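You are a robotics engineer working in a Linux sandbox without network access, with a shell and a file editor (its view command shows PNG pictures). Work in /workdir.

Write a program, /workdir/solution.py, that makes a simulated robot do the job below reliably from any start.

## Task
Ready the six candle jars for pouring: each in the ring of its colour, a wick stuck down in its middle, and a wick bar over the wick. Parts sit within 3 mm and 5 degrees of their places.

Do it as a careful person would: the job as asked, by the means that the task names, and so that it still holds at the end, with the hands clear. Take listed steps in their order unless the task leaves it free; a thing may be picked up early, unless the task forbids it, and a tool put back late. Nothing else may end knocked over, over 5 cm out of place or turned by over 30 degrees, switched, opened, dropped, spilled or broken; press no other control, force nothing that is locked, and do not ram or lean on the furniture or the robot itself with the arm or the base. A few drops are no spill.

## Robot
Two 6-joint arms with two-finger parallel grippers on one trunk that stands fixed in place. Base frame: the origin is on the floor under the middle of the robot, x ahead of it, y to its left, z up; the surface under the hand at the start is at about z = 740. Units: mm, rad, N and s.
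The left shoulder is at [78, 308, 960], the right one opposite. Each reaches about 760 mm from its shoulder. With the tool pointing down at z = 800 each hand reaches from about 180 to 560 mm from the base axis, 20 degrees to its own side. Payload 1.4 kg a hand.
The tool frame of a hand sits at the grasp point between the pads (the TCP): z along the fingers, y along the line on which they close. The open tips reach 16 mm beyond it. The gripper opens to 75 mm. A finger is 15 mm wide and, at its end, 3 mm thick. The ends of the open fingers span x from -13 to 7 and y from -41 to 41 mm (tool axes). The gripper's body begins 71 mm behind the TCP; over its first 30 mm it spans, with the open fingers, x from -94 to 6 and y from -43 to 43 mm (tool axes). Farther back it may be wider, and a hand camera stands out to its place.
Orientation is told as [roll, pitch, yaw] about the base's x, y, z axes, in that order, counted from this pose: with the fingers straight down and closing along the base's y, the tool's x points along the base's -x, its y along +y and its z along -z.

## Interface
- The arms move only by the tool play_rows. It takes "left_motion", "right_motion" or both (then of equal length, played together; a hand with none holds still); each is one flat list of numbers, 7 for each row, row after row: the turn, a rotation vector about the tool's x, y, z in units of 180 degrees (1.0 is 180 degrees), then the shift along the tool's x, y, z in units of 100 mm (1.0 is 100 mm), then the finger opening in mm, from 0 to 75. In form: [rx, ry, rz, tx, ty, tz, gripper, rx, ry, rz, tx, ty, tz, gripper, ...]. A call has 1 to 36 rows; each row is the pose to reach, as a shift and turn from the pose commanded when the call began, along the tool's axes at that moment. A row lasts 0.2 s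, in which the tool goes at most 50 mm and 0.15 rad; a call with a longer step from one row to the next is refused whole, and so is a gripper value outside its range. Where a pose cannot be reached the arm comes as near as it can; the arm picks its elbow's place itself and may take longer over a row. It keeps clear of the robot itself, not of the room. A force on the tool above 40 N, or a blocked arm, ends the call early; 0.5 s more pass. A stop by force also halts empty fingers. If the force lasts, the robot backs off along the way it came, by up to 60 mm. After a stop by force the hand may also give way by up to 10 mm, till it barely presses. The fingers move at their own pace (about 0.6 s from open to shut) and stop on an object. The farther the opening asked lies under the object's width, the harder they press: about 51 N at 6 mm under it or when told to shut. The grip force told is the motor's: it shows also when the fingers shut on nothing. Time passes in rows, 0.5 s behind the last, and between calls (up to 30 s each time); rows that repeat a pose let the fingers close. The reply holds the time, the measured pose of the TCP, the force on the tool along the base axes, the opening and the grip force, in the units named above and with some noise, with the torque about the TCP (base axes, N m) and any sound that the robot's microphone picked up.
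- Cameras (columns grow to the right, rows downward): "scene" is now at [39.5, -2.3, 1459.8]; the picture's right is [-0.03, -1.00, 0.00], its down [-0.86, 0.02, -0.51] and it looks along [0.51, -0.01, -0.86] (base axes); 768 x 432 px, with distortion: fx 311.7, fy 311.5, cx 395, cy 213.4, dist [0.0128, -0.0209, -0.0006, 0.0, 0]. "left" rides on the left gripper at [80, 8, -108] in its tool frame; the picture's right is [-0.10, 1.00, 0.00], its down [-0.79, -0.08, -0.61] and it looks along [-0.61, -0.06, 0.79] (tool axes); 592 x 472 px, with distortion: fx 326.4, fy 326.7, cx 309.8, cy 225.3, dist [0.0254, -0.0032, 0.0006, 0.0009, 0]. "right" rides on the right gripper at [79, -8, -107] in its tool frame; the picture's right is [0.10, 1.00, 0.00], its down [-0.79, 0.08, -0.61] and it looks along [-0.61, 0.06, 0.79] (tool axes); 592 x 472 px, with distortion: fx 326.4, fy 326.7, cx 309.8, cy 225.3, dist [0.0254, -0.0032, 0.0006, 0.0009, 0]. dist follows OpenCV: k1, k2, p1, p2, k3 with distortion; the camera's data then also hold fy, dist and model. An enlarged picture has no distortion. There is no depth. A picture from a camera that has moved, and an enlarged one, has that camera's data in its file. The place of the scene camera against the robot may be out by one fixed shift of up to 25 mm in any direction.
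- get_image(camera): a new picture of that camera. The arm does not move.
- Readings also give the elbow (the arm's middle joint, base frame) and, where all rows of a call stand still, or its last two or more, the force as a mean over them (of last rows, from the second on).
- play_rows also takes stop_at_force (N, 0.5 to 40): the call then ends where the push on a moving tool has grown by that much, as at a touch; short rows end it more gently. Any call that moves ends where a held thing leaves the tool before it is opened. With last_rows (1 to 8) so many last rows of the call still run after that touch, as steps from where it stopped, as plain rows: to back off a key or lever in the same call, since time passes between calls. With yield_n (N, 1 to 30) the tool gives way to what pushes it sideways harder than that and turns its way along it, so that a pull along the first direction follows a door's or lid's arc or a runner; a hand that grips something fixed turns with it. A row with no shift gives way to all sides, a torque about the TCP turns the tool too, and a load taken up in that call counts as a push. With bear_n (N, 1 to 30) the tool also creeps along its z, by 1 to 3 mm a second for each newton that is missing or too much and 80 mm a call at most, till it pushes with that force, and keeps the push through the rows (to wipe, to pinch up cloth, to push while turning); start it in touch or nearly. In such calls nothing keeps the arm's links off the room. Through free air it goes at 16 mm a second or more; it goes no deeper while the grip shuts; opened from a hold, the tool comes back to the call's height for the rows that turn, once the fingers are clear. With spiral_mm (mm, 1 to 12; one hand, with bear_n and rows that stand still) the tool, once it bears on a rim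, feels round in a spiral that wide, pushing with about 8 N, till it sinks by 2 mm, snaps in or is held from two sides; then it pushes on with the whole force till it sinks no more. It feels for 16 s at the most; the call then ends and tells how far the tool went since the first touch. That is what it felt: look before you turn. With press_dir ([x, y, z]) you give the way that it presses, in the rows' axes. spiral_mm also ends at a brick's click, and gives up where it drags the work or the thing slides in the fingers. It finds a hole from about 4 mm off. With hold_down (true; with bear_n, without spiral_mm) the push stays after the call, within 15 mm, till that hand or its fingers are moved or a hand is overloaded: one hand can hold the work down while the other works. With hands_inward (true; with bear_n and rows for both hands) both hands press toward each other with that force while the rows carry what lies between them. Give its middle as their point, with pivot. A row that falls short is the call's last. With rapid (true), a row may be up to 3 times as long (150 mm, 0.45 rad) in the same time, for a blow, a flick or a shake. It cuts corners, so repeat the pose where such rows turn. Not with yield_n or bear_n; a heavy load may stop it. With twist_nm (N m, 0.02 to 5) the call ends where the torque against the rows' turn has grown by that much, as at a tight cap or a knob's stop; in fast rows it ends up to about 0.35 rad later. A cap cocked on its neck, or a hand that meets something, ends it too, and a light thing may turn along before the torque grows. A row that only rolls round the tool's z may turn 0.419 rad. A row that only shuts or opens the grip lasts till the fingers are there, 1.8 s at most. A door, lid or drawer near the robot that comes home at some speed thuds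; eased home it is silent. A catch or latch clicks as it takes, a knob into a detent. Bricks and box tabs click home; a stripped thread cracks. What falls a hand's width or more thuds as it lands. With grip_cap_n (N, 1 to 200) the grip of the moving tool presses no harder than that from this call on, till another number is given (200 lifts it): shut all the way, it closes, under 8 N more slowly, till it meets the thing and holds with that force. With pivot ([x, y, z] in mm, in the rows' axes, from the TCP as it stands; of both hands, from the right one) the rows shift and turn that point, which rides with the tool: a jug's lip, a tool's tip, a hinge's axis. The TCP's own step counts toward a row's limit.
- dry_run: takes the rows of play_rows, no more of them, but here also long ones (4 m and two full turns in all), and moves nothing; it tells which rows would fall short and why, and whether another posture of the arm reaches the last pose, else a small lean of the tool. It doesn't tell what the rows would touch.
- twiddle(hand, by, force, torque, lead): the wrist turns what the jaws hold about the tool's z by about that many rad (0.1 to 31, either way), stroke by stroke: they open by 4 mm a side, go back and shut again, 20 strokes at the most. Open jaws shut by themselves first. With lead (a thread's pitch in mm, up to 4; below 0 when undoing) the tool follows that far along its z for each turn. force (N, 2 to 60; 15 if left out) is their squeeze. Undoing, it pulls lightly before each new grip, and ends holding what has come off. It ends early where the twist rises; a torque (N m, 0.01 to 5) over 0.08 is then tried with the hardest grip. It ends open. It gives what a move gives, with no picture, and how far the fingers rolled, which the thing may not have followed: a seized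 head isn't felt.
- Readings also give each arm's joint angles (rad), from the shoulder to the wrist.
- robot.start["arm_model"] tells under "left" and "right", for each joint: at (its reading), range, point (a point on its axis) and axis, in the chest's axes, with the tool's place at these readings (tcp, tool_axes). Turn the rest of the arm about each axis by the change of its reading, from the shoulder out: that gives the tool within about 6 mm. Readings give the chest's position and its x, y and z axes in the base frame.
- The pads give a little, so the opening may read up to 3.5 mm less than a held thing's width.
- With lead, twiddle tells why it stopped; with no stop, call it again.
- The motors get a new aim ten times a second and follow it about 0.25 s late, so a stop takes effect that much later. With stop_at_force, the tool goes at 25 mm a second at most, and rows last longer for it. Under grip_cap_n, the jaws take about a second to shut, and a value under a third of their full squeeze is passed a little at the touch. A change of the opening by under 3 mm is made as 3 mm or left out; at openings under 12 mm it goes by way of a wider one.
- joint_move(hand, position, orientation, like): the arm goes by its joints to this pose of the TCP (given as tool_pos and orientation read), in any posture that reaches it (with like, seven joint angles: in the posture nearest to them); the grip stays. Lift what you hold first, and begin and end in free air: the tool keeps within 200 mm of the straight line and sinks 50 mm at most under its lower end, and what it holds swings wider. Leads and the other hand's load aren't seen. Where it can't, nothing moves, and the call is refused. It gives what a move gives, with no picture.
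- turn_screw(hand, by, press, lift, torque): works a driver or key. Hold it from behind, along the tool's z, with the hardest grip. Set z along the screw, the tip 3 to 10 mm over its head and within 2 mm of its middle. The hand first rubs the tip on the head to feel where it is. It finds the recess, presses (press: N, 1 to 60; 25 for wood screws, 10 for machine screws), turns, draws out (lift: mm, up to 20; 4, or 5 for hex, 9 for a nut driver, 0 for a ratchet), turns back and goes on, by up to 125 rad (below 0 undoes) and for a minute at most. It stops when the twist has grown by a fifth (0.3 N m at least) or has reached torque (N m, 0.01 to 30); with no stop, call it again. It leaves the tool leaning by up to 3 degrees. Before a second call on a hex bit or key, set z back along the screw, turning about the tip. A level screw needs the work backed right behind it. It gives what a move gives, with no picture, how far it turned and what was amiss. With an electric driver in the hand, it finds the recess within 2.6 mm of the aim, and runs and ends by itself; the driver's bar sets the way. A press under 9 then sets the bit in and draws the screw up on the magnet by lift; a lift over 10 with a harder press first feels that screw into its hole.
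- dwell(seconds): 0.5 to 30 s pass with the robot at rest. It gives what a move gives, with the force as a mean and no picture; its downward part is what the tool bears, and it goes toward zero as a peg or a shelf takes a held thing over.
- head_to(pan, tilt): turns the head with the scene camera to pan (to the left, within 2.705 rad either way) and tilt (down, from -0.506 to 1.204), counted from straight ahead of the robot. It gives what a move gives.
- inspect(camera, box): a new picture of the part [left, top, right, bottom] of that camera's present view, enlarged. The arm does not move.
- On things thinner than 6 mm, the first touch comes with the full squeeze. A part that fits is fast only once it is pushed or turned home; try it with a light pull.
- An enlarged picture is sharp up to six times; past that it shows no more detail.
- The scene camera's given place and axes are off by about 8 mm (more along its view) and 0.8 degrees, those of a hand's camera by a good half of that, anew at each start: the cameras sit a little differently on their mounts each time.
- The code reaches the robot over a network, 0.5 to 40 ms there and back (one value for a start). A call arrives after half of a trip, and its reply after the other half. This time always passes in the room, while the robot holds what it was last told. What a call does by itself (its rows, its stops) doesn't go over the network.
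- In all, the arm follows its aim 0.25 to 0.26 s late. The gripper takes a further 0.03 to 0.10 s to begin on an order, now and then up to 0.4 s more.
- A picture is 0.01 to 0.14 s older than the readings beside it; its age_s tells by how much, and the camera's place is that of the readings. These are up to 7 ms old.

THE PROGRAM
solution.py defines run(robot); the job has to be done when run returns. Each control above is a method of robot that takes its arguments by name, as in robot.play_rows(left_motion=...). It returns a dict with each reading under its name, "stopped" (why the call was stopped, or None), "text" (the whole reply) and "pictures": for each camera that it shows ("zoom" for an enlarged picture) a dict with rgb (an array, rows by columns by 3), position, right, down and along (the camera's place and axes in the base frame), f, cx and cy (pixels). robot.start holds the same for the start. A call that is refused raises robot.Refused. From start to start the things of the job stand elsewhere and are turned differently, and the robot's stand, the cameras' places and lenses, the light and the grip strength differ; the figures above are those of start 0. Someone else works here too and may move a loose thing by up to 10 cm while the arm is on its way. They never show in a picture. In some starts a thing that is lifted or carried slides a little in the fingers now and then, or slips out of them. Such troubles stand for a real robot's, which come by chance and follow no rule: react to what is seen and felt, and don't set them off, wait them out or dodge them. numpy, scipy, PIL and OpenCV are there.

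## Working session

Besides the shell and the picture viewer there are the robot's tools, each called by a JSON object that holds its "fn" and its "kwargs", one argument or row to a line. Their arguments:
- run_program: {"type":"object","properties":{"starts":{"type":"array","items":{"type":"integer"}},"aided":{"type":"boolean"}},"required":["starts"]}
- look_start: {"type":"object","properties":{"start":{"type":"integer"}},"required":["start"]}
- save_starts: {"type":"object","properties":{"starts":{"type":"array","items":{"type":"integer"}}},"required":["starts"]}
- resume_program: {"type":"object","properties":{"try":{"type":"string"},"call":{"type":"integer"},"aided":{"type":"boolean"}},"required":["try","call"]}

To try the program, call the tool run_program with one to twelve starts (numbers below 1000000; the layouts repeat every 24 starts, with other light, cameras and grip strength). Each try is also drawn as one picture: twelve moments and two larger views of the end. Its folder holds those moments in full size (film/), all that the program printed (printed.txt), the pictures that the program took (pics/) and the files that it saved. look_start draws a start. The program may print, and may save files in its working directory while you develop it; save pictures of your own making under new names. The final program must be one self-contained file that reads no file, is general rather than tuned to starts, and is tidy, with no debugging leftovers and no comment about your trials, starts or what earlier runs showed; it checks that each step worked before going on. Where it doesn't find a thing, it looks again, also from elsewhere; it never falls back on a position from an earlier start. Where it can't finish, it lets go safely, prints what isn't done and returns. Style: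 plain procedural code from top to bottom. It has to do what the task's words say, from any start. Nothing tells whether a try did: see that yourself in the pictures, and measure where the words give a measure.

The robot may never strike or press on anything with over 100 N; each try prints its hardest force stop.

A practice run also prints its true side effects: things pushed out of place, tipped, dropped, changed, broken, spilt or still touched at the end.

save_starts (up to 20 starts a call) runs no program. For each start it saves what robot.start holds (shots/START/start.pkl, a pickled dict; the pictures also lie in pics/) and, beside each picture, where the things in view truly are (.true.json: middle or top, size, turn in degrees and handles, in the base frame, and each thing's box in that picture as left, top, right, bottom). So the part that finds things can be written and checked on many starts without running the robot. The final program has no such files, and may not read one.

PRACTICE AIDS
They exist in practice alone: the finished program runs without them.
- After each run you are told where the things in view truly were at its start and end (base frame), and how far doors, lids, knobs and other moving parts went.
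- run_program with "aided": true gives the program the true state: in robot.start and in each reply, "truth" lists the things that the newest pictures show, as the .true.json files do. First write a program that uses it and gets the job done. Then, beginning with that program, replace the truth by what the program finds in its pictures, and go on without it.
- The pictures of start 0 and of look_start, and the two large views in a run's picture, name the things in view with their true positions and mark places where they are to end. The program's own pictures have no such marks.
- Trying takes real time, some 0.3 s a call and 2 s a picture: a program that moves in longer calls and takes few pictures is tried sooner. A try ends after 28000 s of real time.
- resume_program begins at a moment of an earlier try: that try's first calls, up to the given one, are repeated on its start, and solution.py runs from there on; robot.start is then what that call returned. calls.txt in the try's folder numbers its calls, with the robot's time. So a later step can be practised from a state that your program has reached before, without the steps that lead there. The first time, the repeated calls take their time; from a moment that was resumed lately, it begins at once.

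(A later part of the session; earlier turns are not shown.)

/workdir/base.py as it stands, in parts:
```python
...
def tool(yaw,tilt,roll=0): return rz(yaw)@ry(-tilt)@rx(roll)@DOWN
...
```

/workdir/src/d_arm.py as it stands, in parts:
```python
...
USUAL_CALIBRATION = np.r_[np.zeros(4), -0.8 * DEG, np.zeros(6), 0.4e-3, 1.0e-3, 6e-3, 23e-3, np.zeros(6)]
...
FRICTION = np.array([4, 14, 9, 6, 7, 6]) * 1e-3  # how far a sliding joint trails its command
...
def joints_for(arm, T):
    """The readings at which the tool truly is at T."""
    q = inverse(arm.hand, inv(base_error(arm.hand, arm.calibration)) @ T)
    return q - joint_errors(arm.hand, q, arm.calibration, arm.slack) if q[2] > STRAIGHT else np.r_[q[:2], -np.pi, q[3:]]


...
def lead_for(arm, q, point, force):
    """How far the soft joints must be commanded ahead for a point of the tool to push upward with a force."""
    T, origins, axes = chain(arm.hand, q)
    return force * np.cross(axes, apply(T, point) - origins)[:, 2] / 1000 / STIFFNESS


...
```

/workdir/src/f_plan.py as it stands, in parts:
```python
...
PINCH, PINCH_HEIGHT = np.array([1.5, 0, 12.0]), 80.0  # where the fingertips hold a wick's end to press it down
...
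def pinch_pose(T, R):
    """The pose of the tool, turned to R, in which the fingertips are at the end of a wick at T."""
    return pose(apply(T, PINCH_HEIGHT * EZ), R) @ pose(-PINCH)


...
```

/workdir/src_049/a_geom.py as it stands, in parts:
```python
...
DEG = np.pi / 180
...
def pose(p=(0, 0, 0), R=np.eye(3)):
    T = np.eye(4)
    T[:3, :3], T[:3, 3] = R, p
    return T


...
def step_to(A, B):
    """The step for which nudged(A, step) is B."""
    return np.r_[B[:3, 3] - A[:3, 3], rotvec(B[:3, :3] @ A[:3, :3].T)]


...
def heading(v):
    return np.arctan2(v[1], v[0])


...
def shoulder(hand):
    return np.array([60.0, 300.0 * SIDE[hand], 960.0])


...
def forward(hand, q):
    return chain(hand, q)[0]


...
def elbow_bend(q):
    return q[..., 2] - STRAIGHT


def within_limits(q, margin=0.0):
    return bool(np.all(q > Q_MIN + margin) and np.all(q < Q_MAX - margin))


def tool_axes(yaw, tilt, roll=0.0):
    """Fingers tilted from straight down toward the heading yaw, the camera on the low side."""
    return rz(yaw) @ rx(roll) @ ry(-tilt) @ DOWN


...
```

```bash
cd /workdir && cat dev.py | head -80; cat t83.py; cat state.py; cat acc.py; ls runs | tail -30; df -h /workdir | tail -1
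```

```text
import glob,json,pickle,time,sys,os
def source(): return ''.join(open(f).read() for f in sorted(glob.glob('/workdir/src/[a-z]_*.py')))
exec(compile(source(),'sol','exec'))
np.set_printoptions(precision=2,suppress=True,linewidth=190)
def loadpic(path):
    p=json.load(open(path+'.json')); p['rgb']=cv2.imread(path+'.png')[:,:,::-1].copy(); return p
def draw(view,items,scale=2,crop=None,raw=None):
    im=(view.rgb if raw is None else raw).clip(0,255).astype(np.uint8)[:,:,::-1].copy()
    im[view.masked>0]=im[view.masked>0]//2+np.uint8([60,0,0])
    im=cv2.resize(im,None,fx=scale,fy=scale,interpolation=cv2.INTER_CUBIC); allp=[]
    for it in items:
        kind,T=it[:2]; hid=view.masked if len(it)<3 or it[2] is None else view.masked|it[2]
        l,t=visible_outline(view,kind,T,hid)
        if not len(l): continue
        px,n=image_outline(view,apply(T,l),t@T[:3,:3].T); o=edge_offsets(view,px,n,1.5); allp.append(px)
        for p,k in zip((px+.5)*scale-.5,o): cv2.circle(im,tuple(int(v*16) for v in p),20,(0,255,0) if abs(k)<1 else (0,0,255),-1,cv2.LINE_AA,4)
    if crop and allp:
        a=np.vstack(allp); lo=np.maximum(0,(a.min(0)-crop)*scale).astype(int); hi=((a.max(0)+crop)*scale).astype(int); im=im[lo[1]:hi[1],lo[0]:hi[0]]
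    return im
def sheet(ims,out,cols,w,h=None):
    h=h or int(w*.8); cells=[]
    for im in ims:
        lab=None
        if isinstance(im,tuple): im,lab=im
        s=min(w/im.shape[1],h/im.shape[0]); m=cv2.resize(im,None,fx=s,fy=s,interpolation=cv2.INTER_AREA)[:h,:w]
        c=np.zeros((h,w,3),np.uint8); c[:m.shape[0],:m.shape[1]]=m
        if lab: cv2.putText(c,lab,(3,14),0,.5,(0,0,0),3); cv2.putText(c,lab,(3,14),0,.5,(0,255,255),1)
        cells.append(c)
    while len(cells)%cols: cells.append(np.zeros((h,w,3),np.uint8))
    cv2.imwrite(out,np.vstack([np.hstack(cells[i:i+cols]) for i in range(0,len(cells),cols)]))
LOG=[]
def truth(start):
    T={}
    for k in (start%24,start%24+24):
        for f in glob.glob(f'/workdir/shots/{k}/pics/*.true.json'):
            for t in json.load(open(f))['things']: T[(t['name'],tuple(t['centre']))]=t
    return list(T.values())

exec(open('/workdir/devtools.py').read())
NOTES_FILE='/dev/null'
def load(run):
    return pickle.load(open(glob.glob(f'/workdir/runs/{run}*/log.pkl' if not os.path.exists(f'/workdir/runs/{run}') else f'/workdir/runs/{run}/log.pkl')[0],'rb'))
def unpack(p):
    return dict(p,rgb=cv2.imdecode(p['rgb'],1))
def views_of(L): return [e for e in L if e[0] in ('look','scene')]
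def get_view(e):
    if e[0]=='scene':
        p=unpack(e[1]); v=make_view(p); v.camera=e[2]
    else:
        p=unpack(e[2]); v=make_view(p); v.camera,v.tool=e[4],e[5]; v.masked=cover(v,[apply(v.tool,x) for x in hand_pieces(e[1],e[6])[:3]])
    v.raw=p['rgb']; return v
def pictures(L,ids,crop=None,scale=2,marks=True):
    V=views_of(L); ims=[]
    for i in ids:
        v=get_view(V[i]); items=[(e[3][0],e[3][2]) for e in L if e[0]=='note' and e[2]==i and len(e[3])>2 and np.shape(e[3][2])==(4,4) and isinstance(e[3][0],str)]
        if not marks: v.masked[:]=0; items=[]
        im=draw(v,items,scale,crop,raw=v.raw); ims.append((im[::-1,::-1] if V[i][0]=='look' else im,str(i)))
    return ims
def show(run,ids,cols=3,w=520,h=None,crop=None,out='v/a.png',**k):
    sheet(pictures(load(run),ids,crop,**k),out,cols,w,h)

def things_at(L,t):
    now=0; best=None
    for e in L:
        if e[0]=='play': now=e[2]
        if e[0]=='things' and now<=t+0.5: best=e
    return pickle.loads(best[1])
def scene_at(L,t):
    th,board,cards,poster,cals=things_at(L,t)
    arms=[SimpleNamespace(hand=h,calibration=c,slack=0.0,q=None,grip=75.0,hold=None) for h,c in zip(SIDE,cals)]
    for a in arms: a.q=parked(a)
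    return SimpleNamespace(things=th,board=board,cards=cards,poster=poster,arms=arms,setbacks=[],misses=[],tries=Counter())
def list_things(L,t,kind=None):
    for x in things_at(L,t)[0]:
        if kind in (None,x.kind): print(x.kind,brief(x.pose),x.ring,x.good,'m%.1f s%.2f'%(x.merit,getattr(x,'support',0)))
def truth_track(L,name,near,r=150):
    now=0; last=None
    for e in L:
        if e[0]=='play': now=e[2]
        if e[0]=='look' and e[7]:
from dev import *
np.set_printoptions(precision=1,suppress=True,linewidth=220,sign=' ',floatmode='fixed')
side=[]
for f in sorted(glob.glob('runs/%s_start*/log.pkl'%sys.argv[1])):
    L=pickle.load(open(f,'rb')); line=f[14:16].strip('/')+':'
    for e in L:
        if e[0]!='note': continue
        v=e[3]
        if e[1]=='TRIAL': line+=' F%d/%d'%(v[1],v[2])
        if e[1]=='CENTRED': line+=' C'
        if e[1]=='held back': line+=' hb(%.1f %.1f;%.0f)'%(v[0][0]-last[0],v[0][1]-last[1],v[1]) if 0 else ' hb%.0f'%v[1]
        if e[1]=='PRESSED': line+=' t%d %.0fN d(%.1f %.1f) h%.0f p%.0f'%(v[9]+.5,v[3],v[4][0],v[4][1],v[7],v[-1])
        if e[1]=='SIDE' and v[3] is not None: side.append(np.r_[v[1],v[2],v[3]])
        if e[1]=='SETBACK': line+=' !'+v[0][:40]
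        if e[1]=='MOVE' and v[0]=='bar': line+=' BAR r%.0f'%(lean(v[7] if len(v)>7 else v[6])/DEG*0)
        if e[1]=='RESULT': print(line,'->','S' if v[1] else 'f', v[3][:2], v[4][3:] if not v[1] else ''); line='   '
side=np.array(side); print(len(side),'before',(side[:,:2]-side[:,4:]).std(0),(side[:,:2]-side[:,4:]).mean(0),'after',(side[:,2:4]-side[:,4:]).std(0),(side[:,2:4]-side[:,4:]).mean(0),np.sort(np.linalg.norm(side[:,2:4]-side[:,4:],axis=1))[-5:],'true',side[:,4:].mean(0),side[:,4:].std(0))
"""python3 state.py RUN TIME exp.py -> solution.py that resumes with the scene as it was known at that time"""
from dev import *
import base64,subprocess
run,t,exp=sys.argv[1],float(sys.argv[2]),sys.argv[3]
L=load(run); th,board,cards,poster,cals=things_at(L,t); V=views_of(L)
S=[e for e in V if e[0]=='scene']; v=get_view(S[-1]); err=inv(v.given)@v.camera
ov=get_view(S[0]); ov.camera=ov.given@err; close=get_view(S[1]); close.camera=close.given@err
sc=SimpleNamespace(board=board); sc.grey=np.median(colours_at(ov,apply(board,grid((-280,-400),(200,400),10.0,TABLE-BOARD_TOP))),axis=0)
band=circle((RING_OUTER+POCKET_RADIUS)/2,0,24); tints=np.array([tint_at(sc,close,apply(board,band+r)) for r in RINGS])
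blob=base64.b64encode(pickle.dumps(({e[1]:e[3] for e in L if e[0]=="play" and e[2]<=t+.01},[vars(x) for x in th],board,cards,poster,cals,err,sc.grey,tints))).decode()
open('_resume.py','w').write('''
def resumed(robot):
    import base64; cv2.setNumThreads(1)
    cmds,th,board,cards,poster,cals,err,grey,tints=pickle.loads(base64.b64decode(%r))
    scene=make_scene(robot) if 'make_scene' in globals() else SimpleNamespace(robot=robot, arms=[make_arm(robot, hand) for hand in SIDE], setbacks=[], misses=[], tries=Counter())
    vars(scene).update(things=[SimpleNamespace(**{**vars(make_thing(x['kind'],x['pose'])),**x}) for x in th],board=board,cards=cards,poster=poster,camera_error=err,grey=grey,ring_tints=tints)
    for a,c in zip(scene.arms,cals): a.calibration=c; a.grip=a.width if a.width>5 else 0.0; a.bias=USUAL_BIAS.copy(); a.command=cmds[a.hand]
    scene.overview=scene_view(scene,robot.get_image(camera="scene")["pictures"]["scene"])
    return scene
'''%blob+open(exp).read())
subprocess.run(['python3','build.py','_resume.py'])
from dev import *
NAME={'candle jar':'jar','tabbed wick':'wick','wick bar':'bar'}
def final(L):
    E=[e for e in L if e[0]=='end truth']
    if not E: return None
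    board=things_at(L,1e9)[1]; R=apply(board,RINGS); T=E[0][1]; out={}
    J=np.array([t['centre'][:2] for t in T if t['name']=='candle jar' and t['centre'][2]==782 or t['centre'][2]==783])
    best=min(((np.sum(np.minimum(4,np.linalg.norm(J[:,None]-(R[:,:2]+j-r),axis=2).min(1))),tuple(j-r)) for j in J for r in R[:,:2] if np.linalg.norm(j-r)<45))
    off=np.array(best[1]); D=J[:,None]-(R[:,:2]+off); near=np.linalg.norm(D,axis=2)<5
    C=(J[np.where(near)[0]]-(RINGS[np.where(near)[1],:2])).mean(0); R=RINGS[:,:2]+C
    for t in T:
        d=np.array(t['centre'][:2])-R; k=np.argmin(np.linalg.norm(d,axis=1))
        if np.linalg.norm(d[k])<15: out[NAME[t['name']],k]=np.r_[d[k],t['centre'][2]-{'jar':782,'wick':802,'bar':815}[NAME[t['name']]],wrap((t['yaw']-90)*DEG,np.pi)/DEG*(t['name']=='wick bar'),t['tilt']]
    return out
def measures(L):
    V=views_of(L); M={}
    for e in L:
        if e[0]=='note' and e[1]=='MOVE' and e[3][2] is not None: M[e[3][0],e[3][2]]=dict(hand=[],scene=[],late=[])
        if e[0]=='note' and e[1]=='measure' and (e[3][0],e[3][1]) in M:
            k,r=e[3][:2]; m=M[k,r]; src='scene' if V[e[2]][0]=='scene' else 'hand'
            if src=='scene' and k=='wick' and ('bar',r) in M: src='late'
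            m[src].append(np.r_[e[3][3],e[3][4],e[3][5]])
    return M
if __name__=='__main__':
    rows={}
    for run in sorted(x.split('/')[1] for a in sys.argv[1:] for x in glob.glob('runs/%s_*/log.pkl'%a)):
        L=load(run); F=final(L); M=measures(L)
        if not F: continue
        s=''
        for k in KINDS:
            v=[(r,F[k,r]) for r in range(6) if (k,r) in F]
            rel=[np.linalg.norm(f[:2]-F['jar',r][:2]) for r,f in v if ('jar',r) in F]
            if v: s+=' %s n%d abs%.1f rel%.1f z%d turn%d tilt%d |'%(k,len(v),max(np.linalg.norm(f[:2]) for r,f in v),max(rel),max(abs(f[2]) for r,f in v),max(abs(f[3]) for r,f in v),max(f[4] for r,f in v))
            for r,f in v:
                rows.setdefault((k,'true'),[]).append(f[:2])
                for src in ('hand','scene','late'):
                    m=M.get((k,r),{}).get(src)
                    if m: rows.setdefault((k,src),[]).append((m[0] if src=='hand' else np.median(m,0))[:2]-f[:2])
        print(run,s)
    for k in sorted(rows):
        a=np.array(rows[k]); print(k,len(a),'mean',a.mean(0),'sd',a.std(0),'max',np.sort(np.linalg.norm(a,axis=1))[-3:])
049_start17
049_start18
049_start20
049_start22
049_start4
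049_start7
049_start9
050_start7
051_start0
051_start1
051_start10
051_start19
051_start2
051_start3
051_start4
051_start5
051_start7
051_start8
052_start0
052_start1
052_start10
052_start11
052_start19
052_start2
052_start3
052_start4
052_start5
052_start6
052_start7
052_start8
/dev/vda        252G   12G   70G  15% /
```

```bash
cd /workdir && cat > t86.py <<'E'
from dev import *
arm=SimpleNamespace(hand='left',calibration=USUAL_CALIBRATION.copy(),slack=0.0)
for x,y in ((480,90),(570,0),(620,0),(480,-0)):
  for tilt in (5,25,33,40,46,51):
    T=pose([x,y,758]); tool=pinch_pose(T,tool_axes(heading(T[:3,3]-shoulder('left')),tilt*DEG)); q=joints_for(arm,tool)
    if not within_limits(q,0.1): continue
    foot=PINCH-PINCH_HEIGHT*tool[2,:3]; lead=lead_for(arm,q,foot,-13.0); push=q+lead+np.tanh(lead/FRICTION)*FRICTION*[0,1,1,1,0,0]
    s=step_to(forward('left',q),forward('left',push)); print(x,y,tilt,'bend %.0f'%(elbow_bend(q)/DEG),lead.round(3),'sum %.3f'%lead[1:4].sum(),'%.0f mm %.3f rad'%(np.linalg.norm(s[:3]),np.linalg.norm(s[3:])))
E
python3 t86.py; python3 t83.py 052 | head -70
```

```text
480 90 5 bend 36 [ 0.    0.07  0.04 -0.03  0.   -0.  ] sum 0.079 52 mm 0.096 rad
480 90 25 bend 77 [ 0.    0.07  0.05  0.09  0.   -0.  ] sum 0.207 77 mm 0.236 rad
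480 90 33 bend 89 [ 0.    0.07  0.05  0.13  0.   -0.  ] sum 0.255 91 mm 0.284 rad
480 90 40 bend 98 [ 0.    0.07  0.06  0.17  0.   -0.  ] sum 0.294 103 mm 0.323 rad
480 90 46 bend 105 [ 0.    0.07  0.06  0.2   0.   -0.  ] sum 0.325 112 mm 0.354 rad
480 90 51 bend 111 [ 0.    0.07  0.06  0.22  0.   -0.  ] sum 0.348 119 mm 0.377 rad
570 0 33 bend 39 [ 0.    0.09  0.06  0.13  0.   -0.  ] sum 0.280 109 mm 0.309 rad
570 0 40 bend 56 [ 0.    0.09  0.06  0.17  0.   -0.  ] sum 0.320 122 mm 0.349 rad
570 0 46 bend 67 [ 0.    0.09  0.06  0.2   0.   -0.  ] sum 0.352 132 mm 0.381 rad
570 0 51 bend 74 [ 0.    0.09  0.06  0.22  0.   -0.  ] sum 0.376 140 mm 0.405 rad
620 0 40 bend 30 [ 0.    0.1   0.06  0.17  0.   -0.  ] sum 0.329 129 mm 0.358 rad
620 0 46 bend 47 [ 0.    0.1   0.06  0.2   0.   -0.  ] sum 0.361 140 mm 0.390 rad
620 0 51 bend 57 [ 0.    0.1   0.07  0.22  0.   -0.  ] sum 0.385 149 mm 0.414 rad
480 0 25 bend 59 [ 0.    0.08  0.05  0.09  0.   -0.  ] sum 0.217 84 mm 0.246 rad
480 0 33 bend 73 [ 0.    0.08  0.05  0.13  0.   -0.  ] sum 0.265 98 mm 0.294 rad
480 0 40 bend 84 [ 0.    0.08  0.06  0.17  0.   -0.  ] sum 0.304 110 mm 0.333 rad
480 0 46 bend 92 [ 0.    0.08  0.06  0.2   0.   -0.  ] sum 0.335 119 mm 0.364 rad
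480 0 51 bend 98 [ 0.    0.08  0.06  0.22  0.   -0.  ] sum 0.359 127 mm 0.388 rad
0: F13/0 t25 13N d(-0.7 0.6) h1 p19 -> f [ nan  nan] [ nan  nan]
1: F13/0 t25 16N d(-0.2 0.2) h1 p12 -> S [ 0.0  0.0] 
    F13/0 C t25 15N d(0.1 -0.5) h0 p10 -> S [ 0.0  0.0] 
    F13/6 C hb10 t25 13N d(-0.5 0.2) h2 p1 -> S [ 1.0  0.0] 
    F13/6 C hb8 t25 14N d(-0.9 0.4) h3 p0 -> S [-1.0  1.0] 
    F8/0 C t25 8N d(-0.1 0.1) h2 p2 BAR r0 BAR r0 -> f [ 0.0  1.0] [ 46.0  46.0]
10: F13/0 C t25 15N d(-0.1 -0.5) h3 p3 -> S [ 2.0  1.0] 
    F13/0 C t25 15N d(-0.0 0.1) h3 p16 -> S [ 1.0 -2.0] 
    F13/6 C hb8 t25 14N d(-0.0 -0.1) h3 p-1 -> S [ 1.0  0.0] 
    F13/6 C hb7 t25 14N d(-0.0 0.1) h3 p1 -> S [ 0.0  0.0] 
    F8/0 C t25 10N d(0.4 -0.2) h3 p-1 BAR r0 -> S [ 0.0 -1.0] 
11: F13/0 t25 14N d(-0.4 -0.3) h1 p5 -> S [ 0.0 -1.0] 
    F13/6 C hb9 t25 14N d(-0.6 -0.5) h5 p1 -> S [ 0.0 -1.0] 
    F13/0 C t25 13N d(-0.9 -0.5) h3 p5 -> S [ 2.0  0.0] 
    F13/6 C hb9 t25 14N d(-0.8 -0.2) h4 p-1 -> S [ 1.0  0.0] 
    F8/0 C t25 9N d(0.0 -0.4) h3 p0 BAR r0 -> S [ 1.0 -1.0] 
19: F13/0 t25 15N d(-1.7 -0.2) h1 p7 -> S [ 0.0 -1.0] 
    F13/6 C hb8 t25 15N d(-0.1 0.3) h0 p-1 -> S [ 0.0  0.0] 
    F13/0 C t25 15N d(-0.4 0.4) h3 p2 -> S [-1.0  0.0] 
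    F13/6 C hb9 t25 14N d(-0.2 0.2) h4 p0 -> S [ 0.0  0.0] 
    F8/0 C t25 7N d(0.4 0.1) h3 p-4 BAR r0 -> f [-1.0  0.0] [ 46.0  46.0]
3: F13/6 hb7 t25 14N d(-0.3 0.9) h2 p-2 -> S [ 1.0  0.0] 
    F13/0 C t25 14N d(-0.0 0.1) h-2 p1 -> S [-2.0  0.0] 
    F13/6 C hb7 t25 14N d(-0.2 -0.7) h-1 p-2 -> f [-2.0  0.0] [ 58.0  46.0]
    F13/0 C t25 12N d(-0.0 0.0) h0 p6 -> f [ 1.0 -2.0] [ 58.0  46.0]
    F8/0 C t33 11N d(0.8 -0.4) h2 p1 t33 11N d(0.5 0.1) h3 p11 t33 9N d(0.3 0.6) h1 p-0 BAR r0 BAR r0 -> f [ 0.0 -2.0] [ 43.0  45.0]
4: F13/0 !stopped in row 9 (left hand): the arm wa -> f [ 2.0  0.0] [ 56.0  46.0]
    F13/6 C !stopped in row 9 (left hand): the arm wa -> f [ 3.0 -2.0] [ 56.0  45.0]
    F13/0 C !stopped in row 9 (left hand): the arm wa -> f [ 4.0 -1.0] [ 56.0  46.0]
    F13/6 C !stopped in row 9 (left hand): the arm wa -> f [ 3.0 -2.0] [ 57.0  46.0]
    F8/0 C t40 8N d(-1.0 0.3) h1 p-2 t40 10N d(-0.9 1.6) h3 p2 t40 8N d(-0.3 -0.4) h-1 p10 BAR r0 BAR r0 BAR r0 -> f [ 1.0  0.0] [ 46.0  47.0]
5: F13/0 t33 15N d(-0.4 0.4) h2 p21 -> S [-1.0  0.0] 
    F13/6 C hb8 t33 13N d(-0.4 0.6) h2 p-2 -> S [ 0.0  1.0] 
    F13/6 C hb6 t33 15N d(0.1 0.1) h0 p-0 -> S [ 0.0  3.0] 
    F13/0 C t33 15N d(0.0 -0.1) h3 p0 -> S [ 1.0  0.0] 
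    F8/0 C t33 10N d(0.0 0.7) h0 p1 t33 10N d(0.4 -0.4) h4 p7 t33 10N d(0.8 -0.1) h2 p6 BAR r0 -> f [ 1.0  1.0] [ 44.0  46.0]
6: F13/0 t25 13N d(-0.0 0.3) h2 p4 -> S [ 1.0  1.0] 
    F13/0 C t25 14N d(-0.7 -0.1) h3 p3 -> S [ 1.0  0.0] 
    F13/6 C hb7 t25 14N d(-0.2 -0.1) h2 p-0 -> S [ 0.0  1.0] 
    F13/6 C hb7 t25 14N d(0.3 -0.3) h1 p-0 -> S [ 1.0 -1.0] 
    F8/0 C t25 9N d(-0.1 -0.2) h3 p-1 BAR r0 -> f [ 1.0 -1.0] [ 46.0  47.0]
7: !the jar is not where it was F13/6 hb9 t25 13N d(-0.9 -0.1) h1 p-1 -> S [ 0.0  0.0] 
    F13/0 C t25 13N d(-0.5 0.5) h4 p12 -> S [ 1.0  0.0] 
    F13/0 C t25 15N d(-0.6 0.6) h3 p10 -> S [-1.0  1.0] 
    F13/6 C hb8 t25 14N d(0.1 0.1) h4 p-0 -> S [-1.0  1.0] 
    F8/0 C t25 10N d(-0.1 0.0) h2 p-2 BAR r0 -> f [ 2.0  1.0] [ 45.0  46.0]
8: F13/0 t25 16N d(-0.1 0.0) h-0 p7 -> S [ 0.0  0.0] 
    F13/0 C t25 14N d(-0.3 -0.1) h2 p5 -> S [ 0.0  0.0] 
    F13/6 C hb8 t25 14N d(-0.4 0.1) h1 p1 -> S [ 1.0 -1.0] 
    F13/6 C hb9 t25 14N d(0.0 -0.3) h0 p0 -> S [-2.0  2.0] 
    F8/0 C t25 10N d(0.4 -0.2) h1 p1 BAR r0 -> f [-1.0  0.0] [ 45.0  47.0]
47 before [ 0.9  0.7] [-0.1 -0.0] after [ 0.4  0.4] [-0.1 -0.0] [ 0.9  0.9  0.9  0.9  1.0] true [ 0.2  0.1] [ 1.1  1.0]
```

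```bash
cd /workdir; cat t85.py; python3 t85.py 2>&1 | tail -50
```

```text
from dev import *
import re
np.set_printoptions(precision=1,suppress=True,linewidth=220,sign=' ',floatmode='fixed')
words=Counter()
for f in sorted(glob.glob('runs/052_start*/log.pkl')):
    L=pickle.load(open(f,'rb')); hb=None; line=None
    for i,e in enumerate(L):
        if e[0]=='play':
            for l in e[8]['text'].split('\n'):
                if 'sound' in l.lower() or 'click' in l.lower() or 'hear' in l.lower(): words[l[:80]]+=1
        if e[0]=='look': tr=e[7]; tool=e[5]
        if e[0]!='note': continue
        v=e[3]
        if e[1]=='at wick': aw=v
        if e[1]=='held back': hb=v[0]
        if e[1]=='PRESSED' and v[1]==13:
            near=[(t['name'][-4:],t['centre'][2],t['tilt']) for t in tr if np.linalg.norm(t['centre'][:2]-tool[:2,3])<45]
            line=(f[14:16],'miss',aw[0],'roll %.2f'%v[5],'drift',v[4][:2],'hb',hb[:2] if v[6] else '-','dq',v[12],'rel',v[8],near)
        if e[1]=='RESULT' and line: print('S' if v[1] else 'FAIL',*line); line=None
print(words)
FAIL 0/ miss [ 0.7  0.3  1.7] roll -0.13 drift [-0.7  0.6] hb - dq [ 1.6  4.3  2.4  4.7 -4.1  2.1] rel [ -8.8   0.5 -18.6] [(' jar', 782.0, 0)]
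S 1/ miss [ 1.2 -0.2  1.7] roll 0.02 drift [-0.2  0.2] hb - dq [ -1.2  15.5 -11.0  16.1  -7.1   1.0] rel [ -6.0   1.1 -12.2] [('wick', 802.0, 0), (' jar', 782.0, 0)]
S 1/ miss [ 0.6  0.1  0.6] roll 0.08 drift [ 0.1 -0.5] hb - dq [-0.4  7.5  3.7  4.5 -6.1  2.0] rel [ -5.6   1.2 -10.5] [('wick', 802.0, 0), (' jar', 782.0, 0)]
S 1/ miss [ 1.5 -0.1  1.0] roll -0.01 drift [-0.5  0.2] hb [-0.4  0.4] dq [-0.1  8.1  3.0  6.4 -7.0  0.0] rel [ 1.2  0.5 -0.6] [('wick', 802.0, 0), (' jar', 782.0, 0)]
S 1/ miss [ 1.5 -0.0  2.6] roll 0.12 drift [-0.9  0.4] hb [-0.7  0.2] dq [ 0.6  7.3  4.0  3.8 -7.4  0.1] rel [-0.9  0.8 -0.3] [('wick', 802.0, 0), (' jar', 782.0, 0)]
S 10 miss [ 1.1 -0.2  3.1] roll -0.01 drift [-0.1 -0.5] hb - dq [-0.6  4.1  3.2  4.1  1.8  0.1] rel [-2.3 -0.0 -3.3] [('wick', 802.0, 0), (' jar', 782.0, 0)]
S 10 miss [ 0.9  0.0  2.6] roll -0.14 drift [-0.0  0.1] hb - dq [-0.9  5.1  2.9  4.9  1.0  2.0] rel [ -8.5  -0.6 -15.5] [('wick', 802.0, 0), (' jar', 782.0, 0)]
S 10 miss [ 0.4 -0.3  2.1] roll -0.09 drift [-0.0 -0.1] hb [ 0.2 -0.2] dq [-2.0  6.8 -0.6  8.5  0.7  0.1] rel [-0.3 -0.0  1.0] [('wick', 802.0, 0), (' jar', 782.0, 0)]
S 10 miss [ 1.2 -0.1  2.7] roll -0.19 drift [-0.0  0.1] hb [-0.1  0.3] dq [ 0.9  4.6  3.3  4.5  0.3 -0.1] rel [-1.8  0.0 -0.6] [('wick', 802.0, 0), (' jar', 782.0, 0)]
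S 11 miss [ 0.3 -0.1  1.6] roll 0.03 drift [-0.4 -0.3] hb - dq [ 3.3  9.6  3.1  7.0  7.4 -2.1] rel [-5.1 -1.3 -4.7] [(' jar', 782.0, 0), ('wick', 802.0, 0)]
S 11 miss [ 1.5  0.1  3.2] roll 0.05 drift [-0.6 -0.5] hb [-0.3 -0.3] dq [ 2.0  9.4  3.3  7.5  9.0 -1.0] rel [-2.8 -0.8 -0.9] [(' jar', 782.0, 0), ('wick', 802.0, 0)]
S 11 miss [ 1.2 -0.2  2.3] roll -0.03 drift [-0.9 -0.5] hb - dq [ 2.3 10.6  1.6  9.3  8.4 -3.1] rel [-3.2 -0.4 -4.7] [(' jar', 782.0, 0), ('wick', 802.0, 0)]
S 11 miss [ 1.4 -0.4  3.1] roll -0.00 drift [-0.8 -0.2] hb [-0.0 -0.3] dq [ 2.1  9.2  3.6  7.4  8.0 -2.0] rel [-1.3 -1.2  0.9] [(' jar', 782.0, 0), ('wick', 802.0, 0)]
S 19 miss [ 0.6  0.1  1.4] roll 0.06 drift [-1.7 -0.2] hb - dq [-2.0  6.1  6.5  8.0 -1.0 -0.0] rel [-0.5  0.1 -6.6] [('wick', 802.0, 0), (' jar', 782.0, 0)]
S 19 miss [-0.2 -0.4 -0.4] roll 0.03 drift [-0.1  0.3] hb [-0.1  0.5] dq [ 0.4  8.6 -1.2  9.5 -1.5  0.1] rel [-1.1  0.3  1.3] [('wick', 802.0, 0), (' jar', 782.0, 0)]
S 19 miss [ 0.8 -0.5  2.6] roll 0.02 drift [-0.4  0.4] hb - dq [ 1.3  5.8  5.3  1.9 -2.2 -1.9] rel [-2.2  0.2 -1.8] [('wick', 802.0, 0), (' jar', 782.0, 0)]
S 19 miss [ 1.3 -0.2  2.2] roll 0.04 drift [-0.2  0.2] hb [-0.3  0.1] dq [ 0.1  8.8  0.0  9.1 -2.0 -0.0] rel [-1.1  0.3 -0.3] [('wick', 802.0, 0), (' jar', 782.0, 0)]
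S 3/ miss [ 0.3 -0.4  2.6] roll 0.19 drift [-0.3  0.9] hb [-0.2  0.8] dq [ 0.5  1.7  9.2 -0.6  3.5 -1.9] rel [ 2.1 -0.2  2.3] [('wick', 802.0, 0), (' jar', 782.0, 0)]
S 3/ miss [-1.1  0.3 -2.2] roll -0.09 drift [-0.0  0.1] hb - dq [ 1.6  6.0  3.0  3.4  0.9 -2.0] rel [ 0.1  0.7 -1.1] [('wick', 802.0, 0), (' jar', 782.0, 0)]
FAIL 3/ miss [-0.7  0.5 -1.5] roll 0.00 drift [-0.2 -0.7] hb [-0.1 -0.3] dq [ 0.3  5.7  1.6  4.7  2.1 -2.0] rel [ 1.9 -0.4  2.2] [('wick', 802.0, 0), (' jar', 782.0, 0)]
FAIL 3/ miss [ 0.1 -0.7  0.0] roll -0.24 drift [-0.0  0.0] hb - dq [-2.9 10.2 -7.2 11.7  5.7  0.1] rel [-1.6 -0.7 -6.1] [('wick', 802.0, 0), (' jar', 782.0, 0)]
S 5/ miss [ 1.4 -0.3  2.7] roll 0.00 drift [-0.4  0.4] hb - dq [-1.0  6.7 -0.4 10.2  2.3 -1.1] rel [ -8.4   0.4 -21.0] [('wick', 802.0, 0), (' jar', 782.0, 0)]
S 5/ miss [ 1.3  0.0  1.6] roll -0.02 drift [-0.4  0.6] hb [-0.2  0.5] dq [-0.2  6.4 -0.3 11.5  2.5 -1.1] rel [-0.3 -0.1  1.7] [('wick', 802.0, 0), (' jar', 782.0, 0)]
S 5/ miss [ 0.5  0.5 -0.0] roll 0.07 drift [ 0.1  0.1] hb [ 0.1  0.1] dq [-0.4  4.2  3.7  6.1  1.9 -2.0] rel [-0.8  0.0  0.5] [('wick', 802.0, 0), (' jar', 782.0, 0)]
S 5/ miss [-0.5 -0.0  1.9] roll -0.11 drift [ 0.0 -0.1] hb - dq [ 0.4  3.6  6.0  2.6  0.1 -2.0] rel [-2.0 -0.0 -0.1] [('wick', 802.0, 0), (' jar', 782.0, 0)]
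S 6/ miss [ 0.6  0.1  2.4] roll -0.08 drift [-0.0  0.3] hb - dq [ 0.7  2.3  6.0  1.4  0.2 -1.1] rel [-1.8  0.3 -3.8] [(' jar', 782.0, 0), ('wick', 802.0, 0)]
S 6/ miss [ 2.8  0.1  2.2] roll -0.01 drift [-0.7 -0.1] hb - dq [-1.8  2.6  4.2  4.9  2.1 -2.0] rel [-0.4 -0.1 -3.1] [(' jar', 782.0, 0), ('wick', 802.0, 0)]
S 6/ miss [ 0.9 -0.0  1.6] roll -0.10 drift [-0.2 -0.1] hb [-0.4 -0.1] dq [-0.9  3.4  3.2  5.0  0.7  0.1] rel [ 0.3 -0.0  0.2] [(' jar', 782.0, 0), ('wick', 802.0, 0)]
S 6/ miss [-0.1  0.3  0.9] roll 0.14 drift [ 0.3 -0.3] hb [ 0.4 -0.3] dq [-0.3  4.8 -0.6  6.4 -0.1 -1.0] rel [ 0.1  0.0  0.1] [(' jar', 782.0, 0), ('wick', 802.0, 0)]
S 7/ miss [ 1.3  0.1  1.7] roll 0.07 drift [-0.9 -0.1] hb [-0.6 -0.1] dq [-0.6  8.4  5.5  4.6 -1.9  2.0] rel [-0.6  0.0  1.3] [(' jar', 782.0, 0), ('wick', 802.0, 0)]
S 7/ miss [ 0.1 -0.2  2.7] roll 0.14 drift [-0.5  0.5] hb - dq [ 0.3 10.9  2.4  7.0 -0.6  2.1] rel [ -6.7  -0.1 -11.9] [(' jar', 782.0, 0), ('wick', 802.0, 0)]
S 7/ miss [-0.4 -0.4  1.4] roll -0.02 drift [-0.6  0.6] hb - dq [ 0.7  8.6  4.4  5.6 -0.4  0.1] rel [ -6.1  -0.1 -10.3] [(' jar', 782.0, 0), ('wick', 802.0, 0)]
S 7/ miss [ 0.0 -0.1  2.9] roll 0.07 drift [ 0.1  0.1] hb [ 0.2 -0.3] dq [-0.3  9.3  5.5  3.0 -0.1  2.0] rel [-0.9  0.2  0.0] [(' jar', 782.0, 0), ('wick', 802.0, 0)]
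S 8/ miss [ 0.8  0.1  0.0] roll 0.18 drift [-0.1  0.0] hb - dq [-0.0  2.2 -0.7  5.8  2.0 -2.0] rel [-2.6 -0.1 -7.2] [('wick', 802.0, 0), (' jar', 782.0, 0)]
S 8/ miss [ 0.6  0.3  1.5] roll 0.19 drift [-0.3 -0.1] hb - dq [-1.8 -1.3  5.8 -0.7  3.1 -2.0] rel [ 0.1 -0.4 -4.5] [('wick', 802.0, 0), (' jar', 782.0, 0)]
S 8/ miss [ 1.5  0.4  0.9] roll 0.10 drift [-0.4  0.1] hb [ 0.0 -0.2] dq [ 0.5  0.6  2.2  3.8  1.2 -2.1] rel [-1.4 -0.1 -1.5] [('wick', 802.0, 0), (' jar', 782.0, 0)]
S 8/ miss [ 0.3  0.4  0.6] roll 0.02 drift [ 0.0 -0.3] hb [-0.0 -0.2] dq [ 0.8  1.4  0.8  4.2  2.3 -4.1] rel [-0.5 -0.3 -0.3] [('wick', 802.0, 0), (' jar', 782.0, 0)]
Counter()
```

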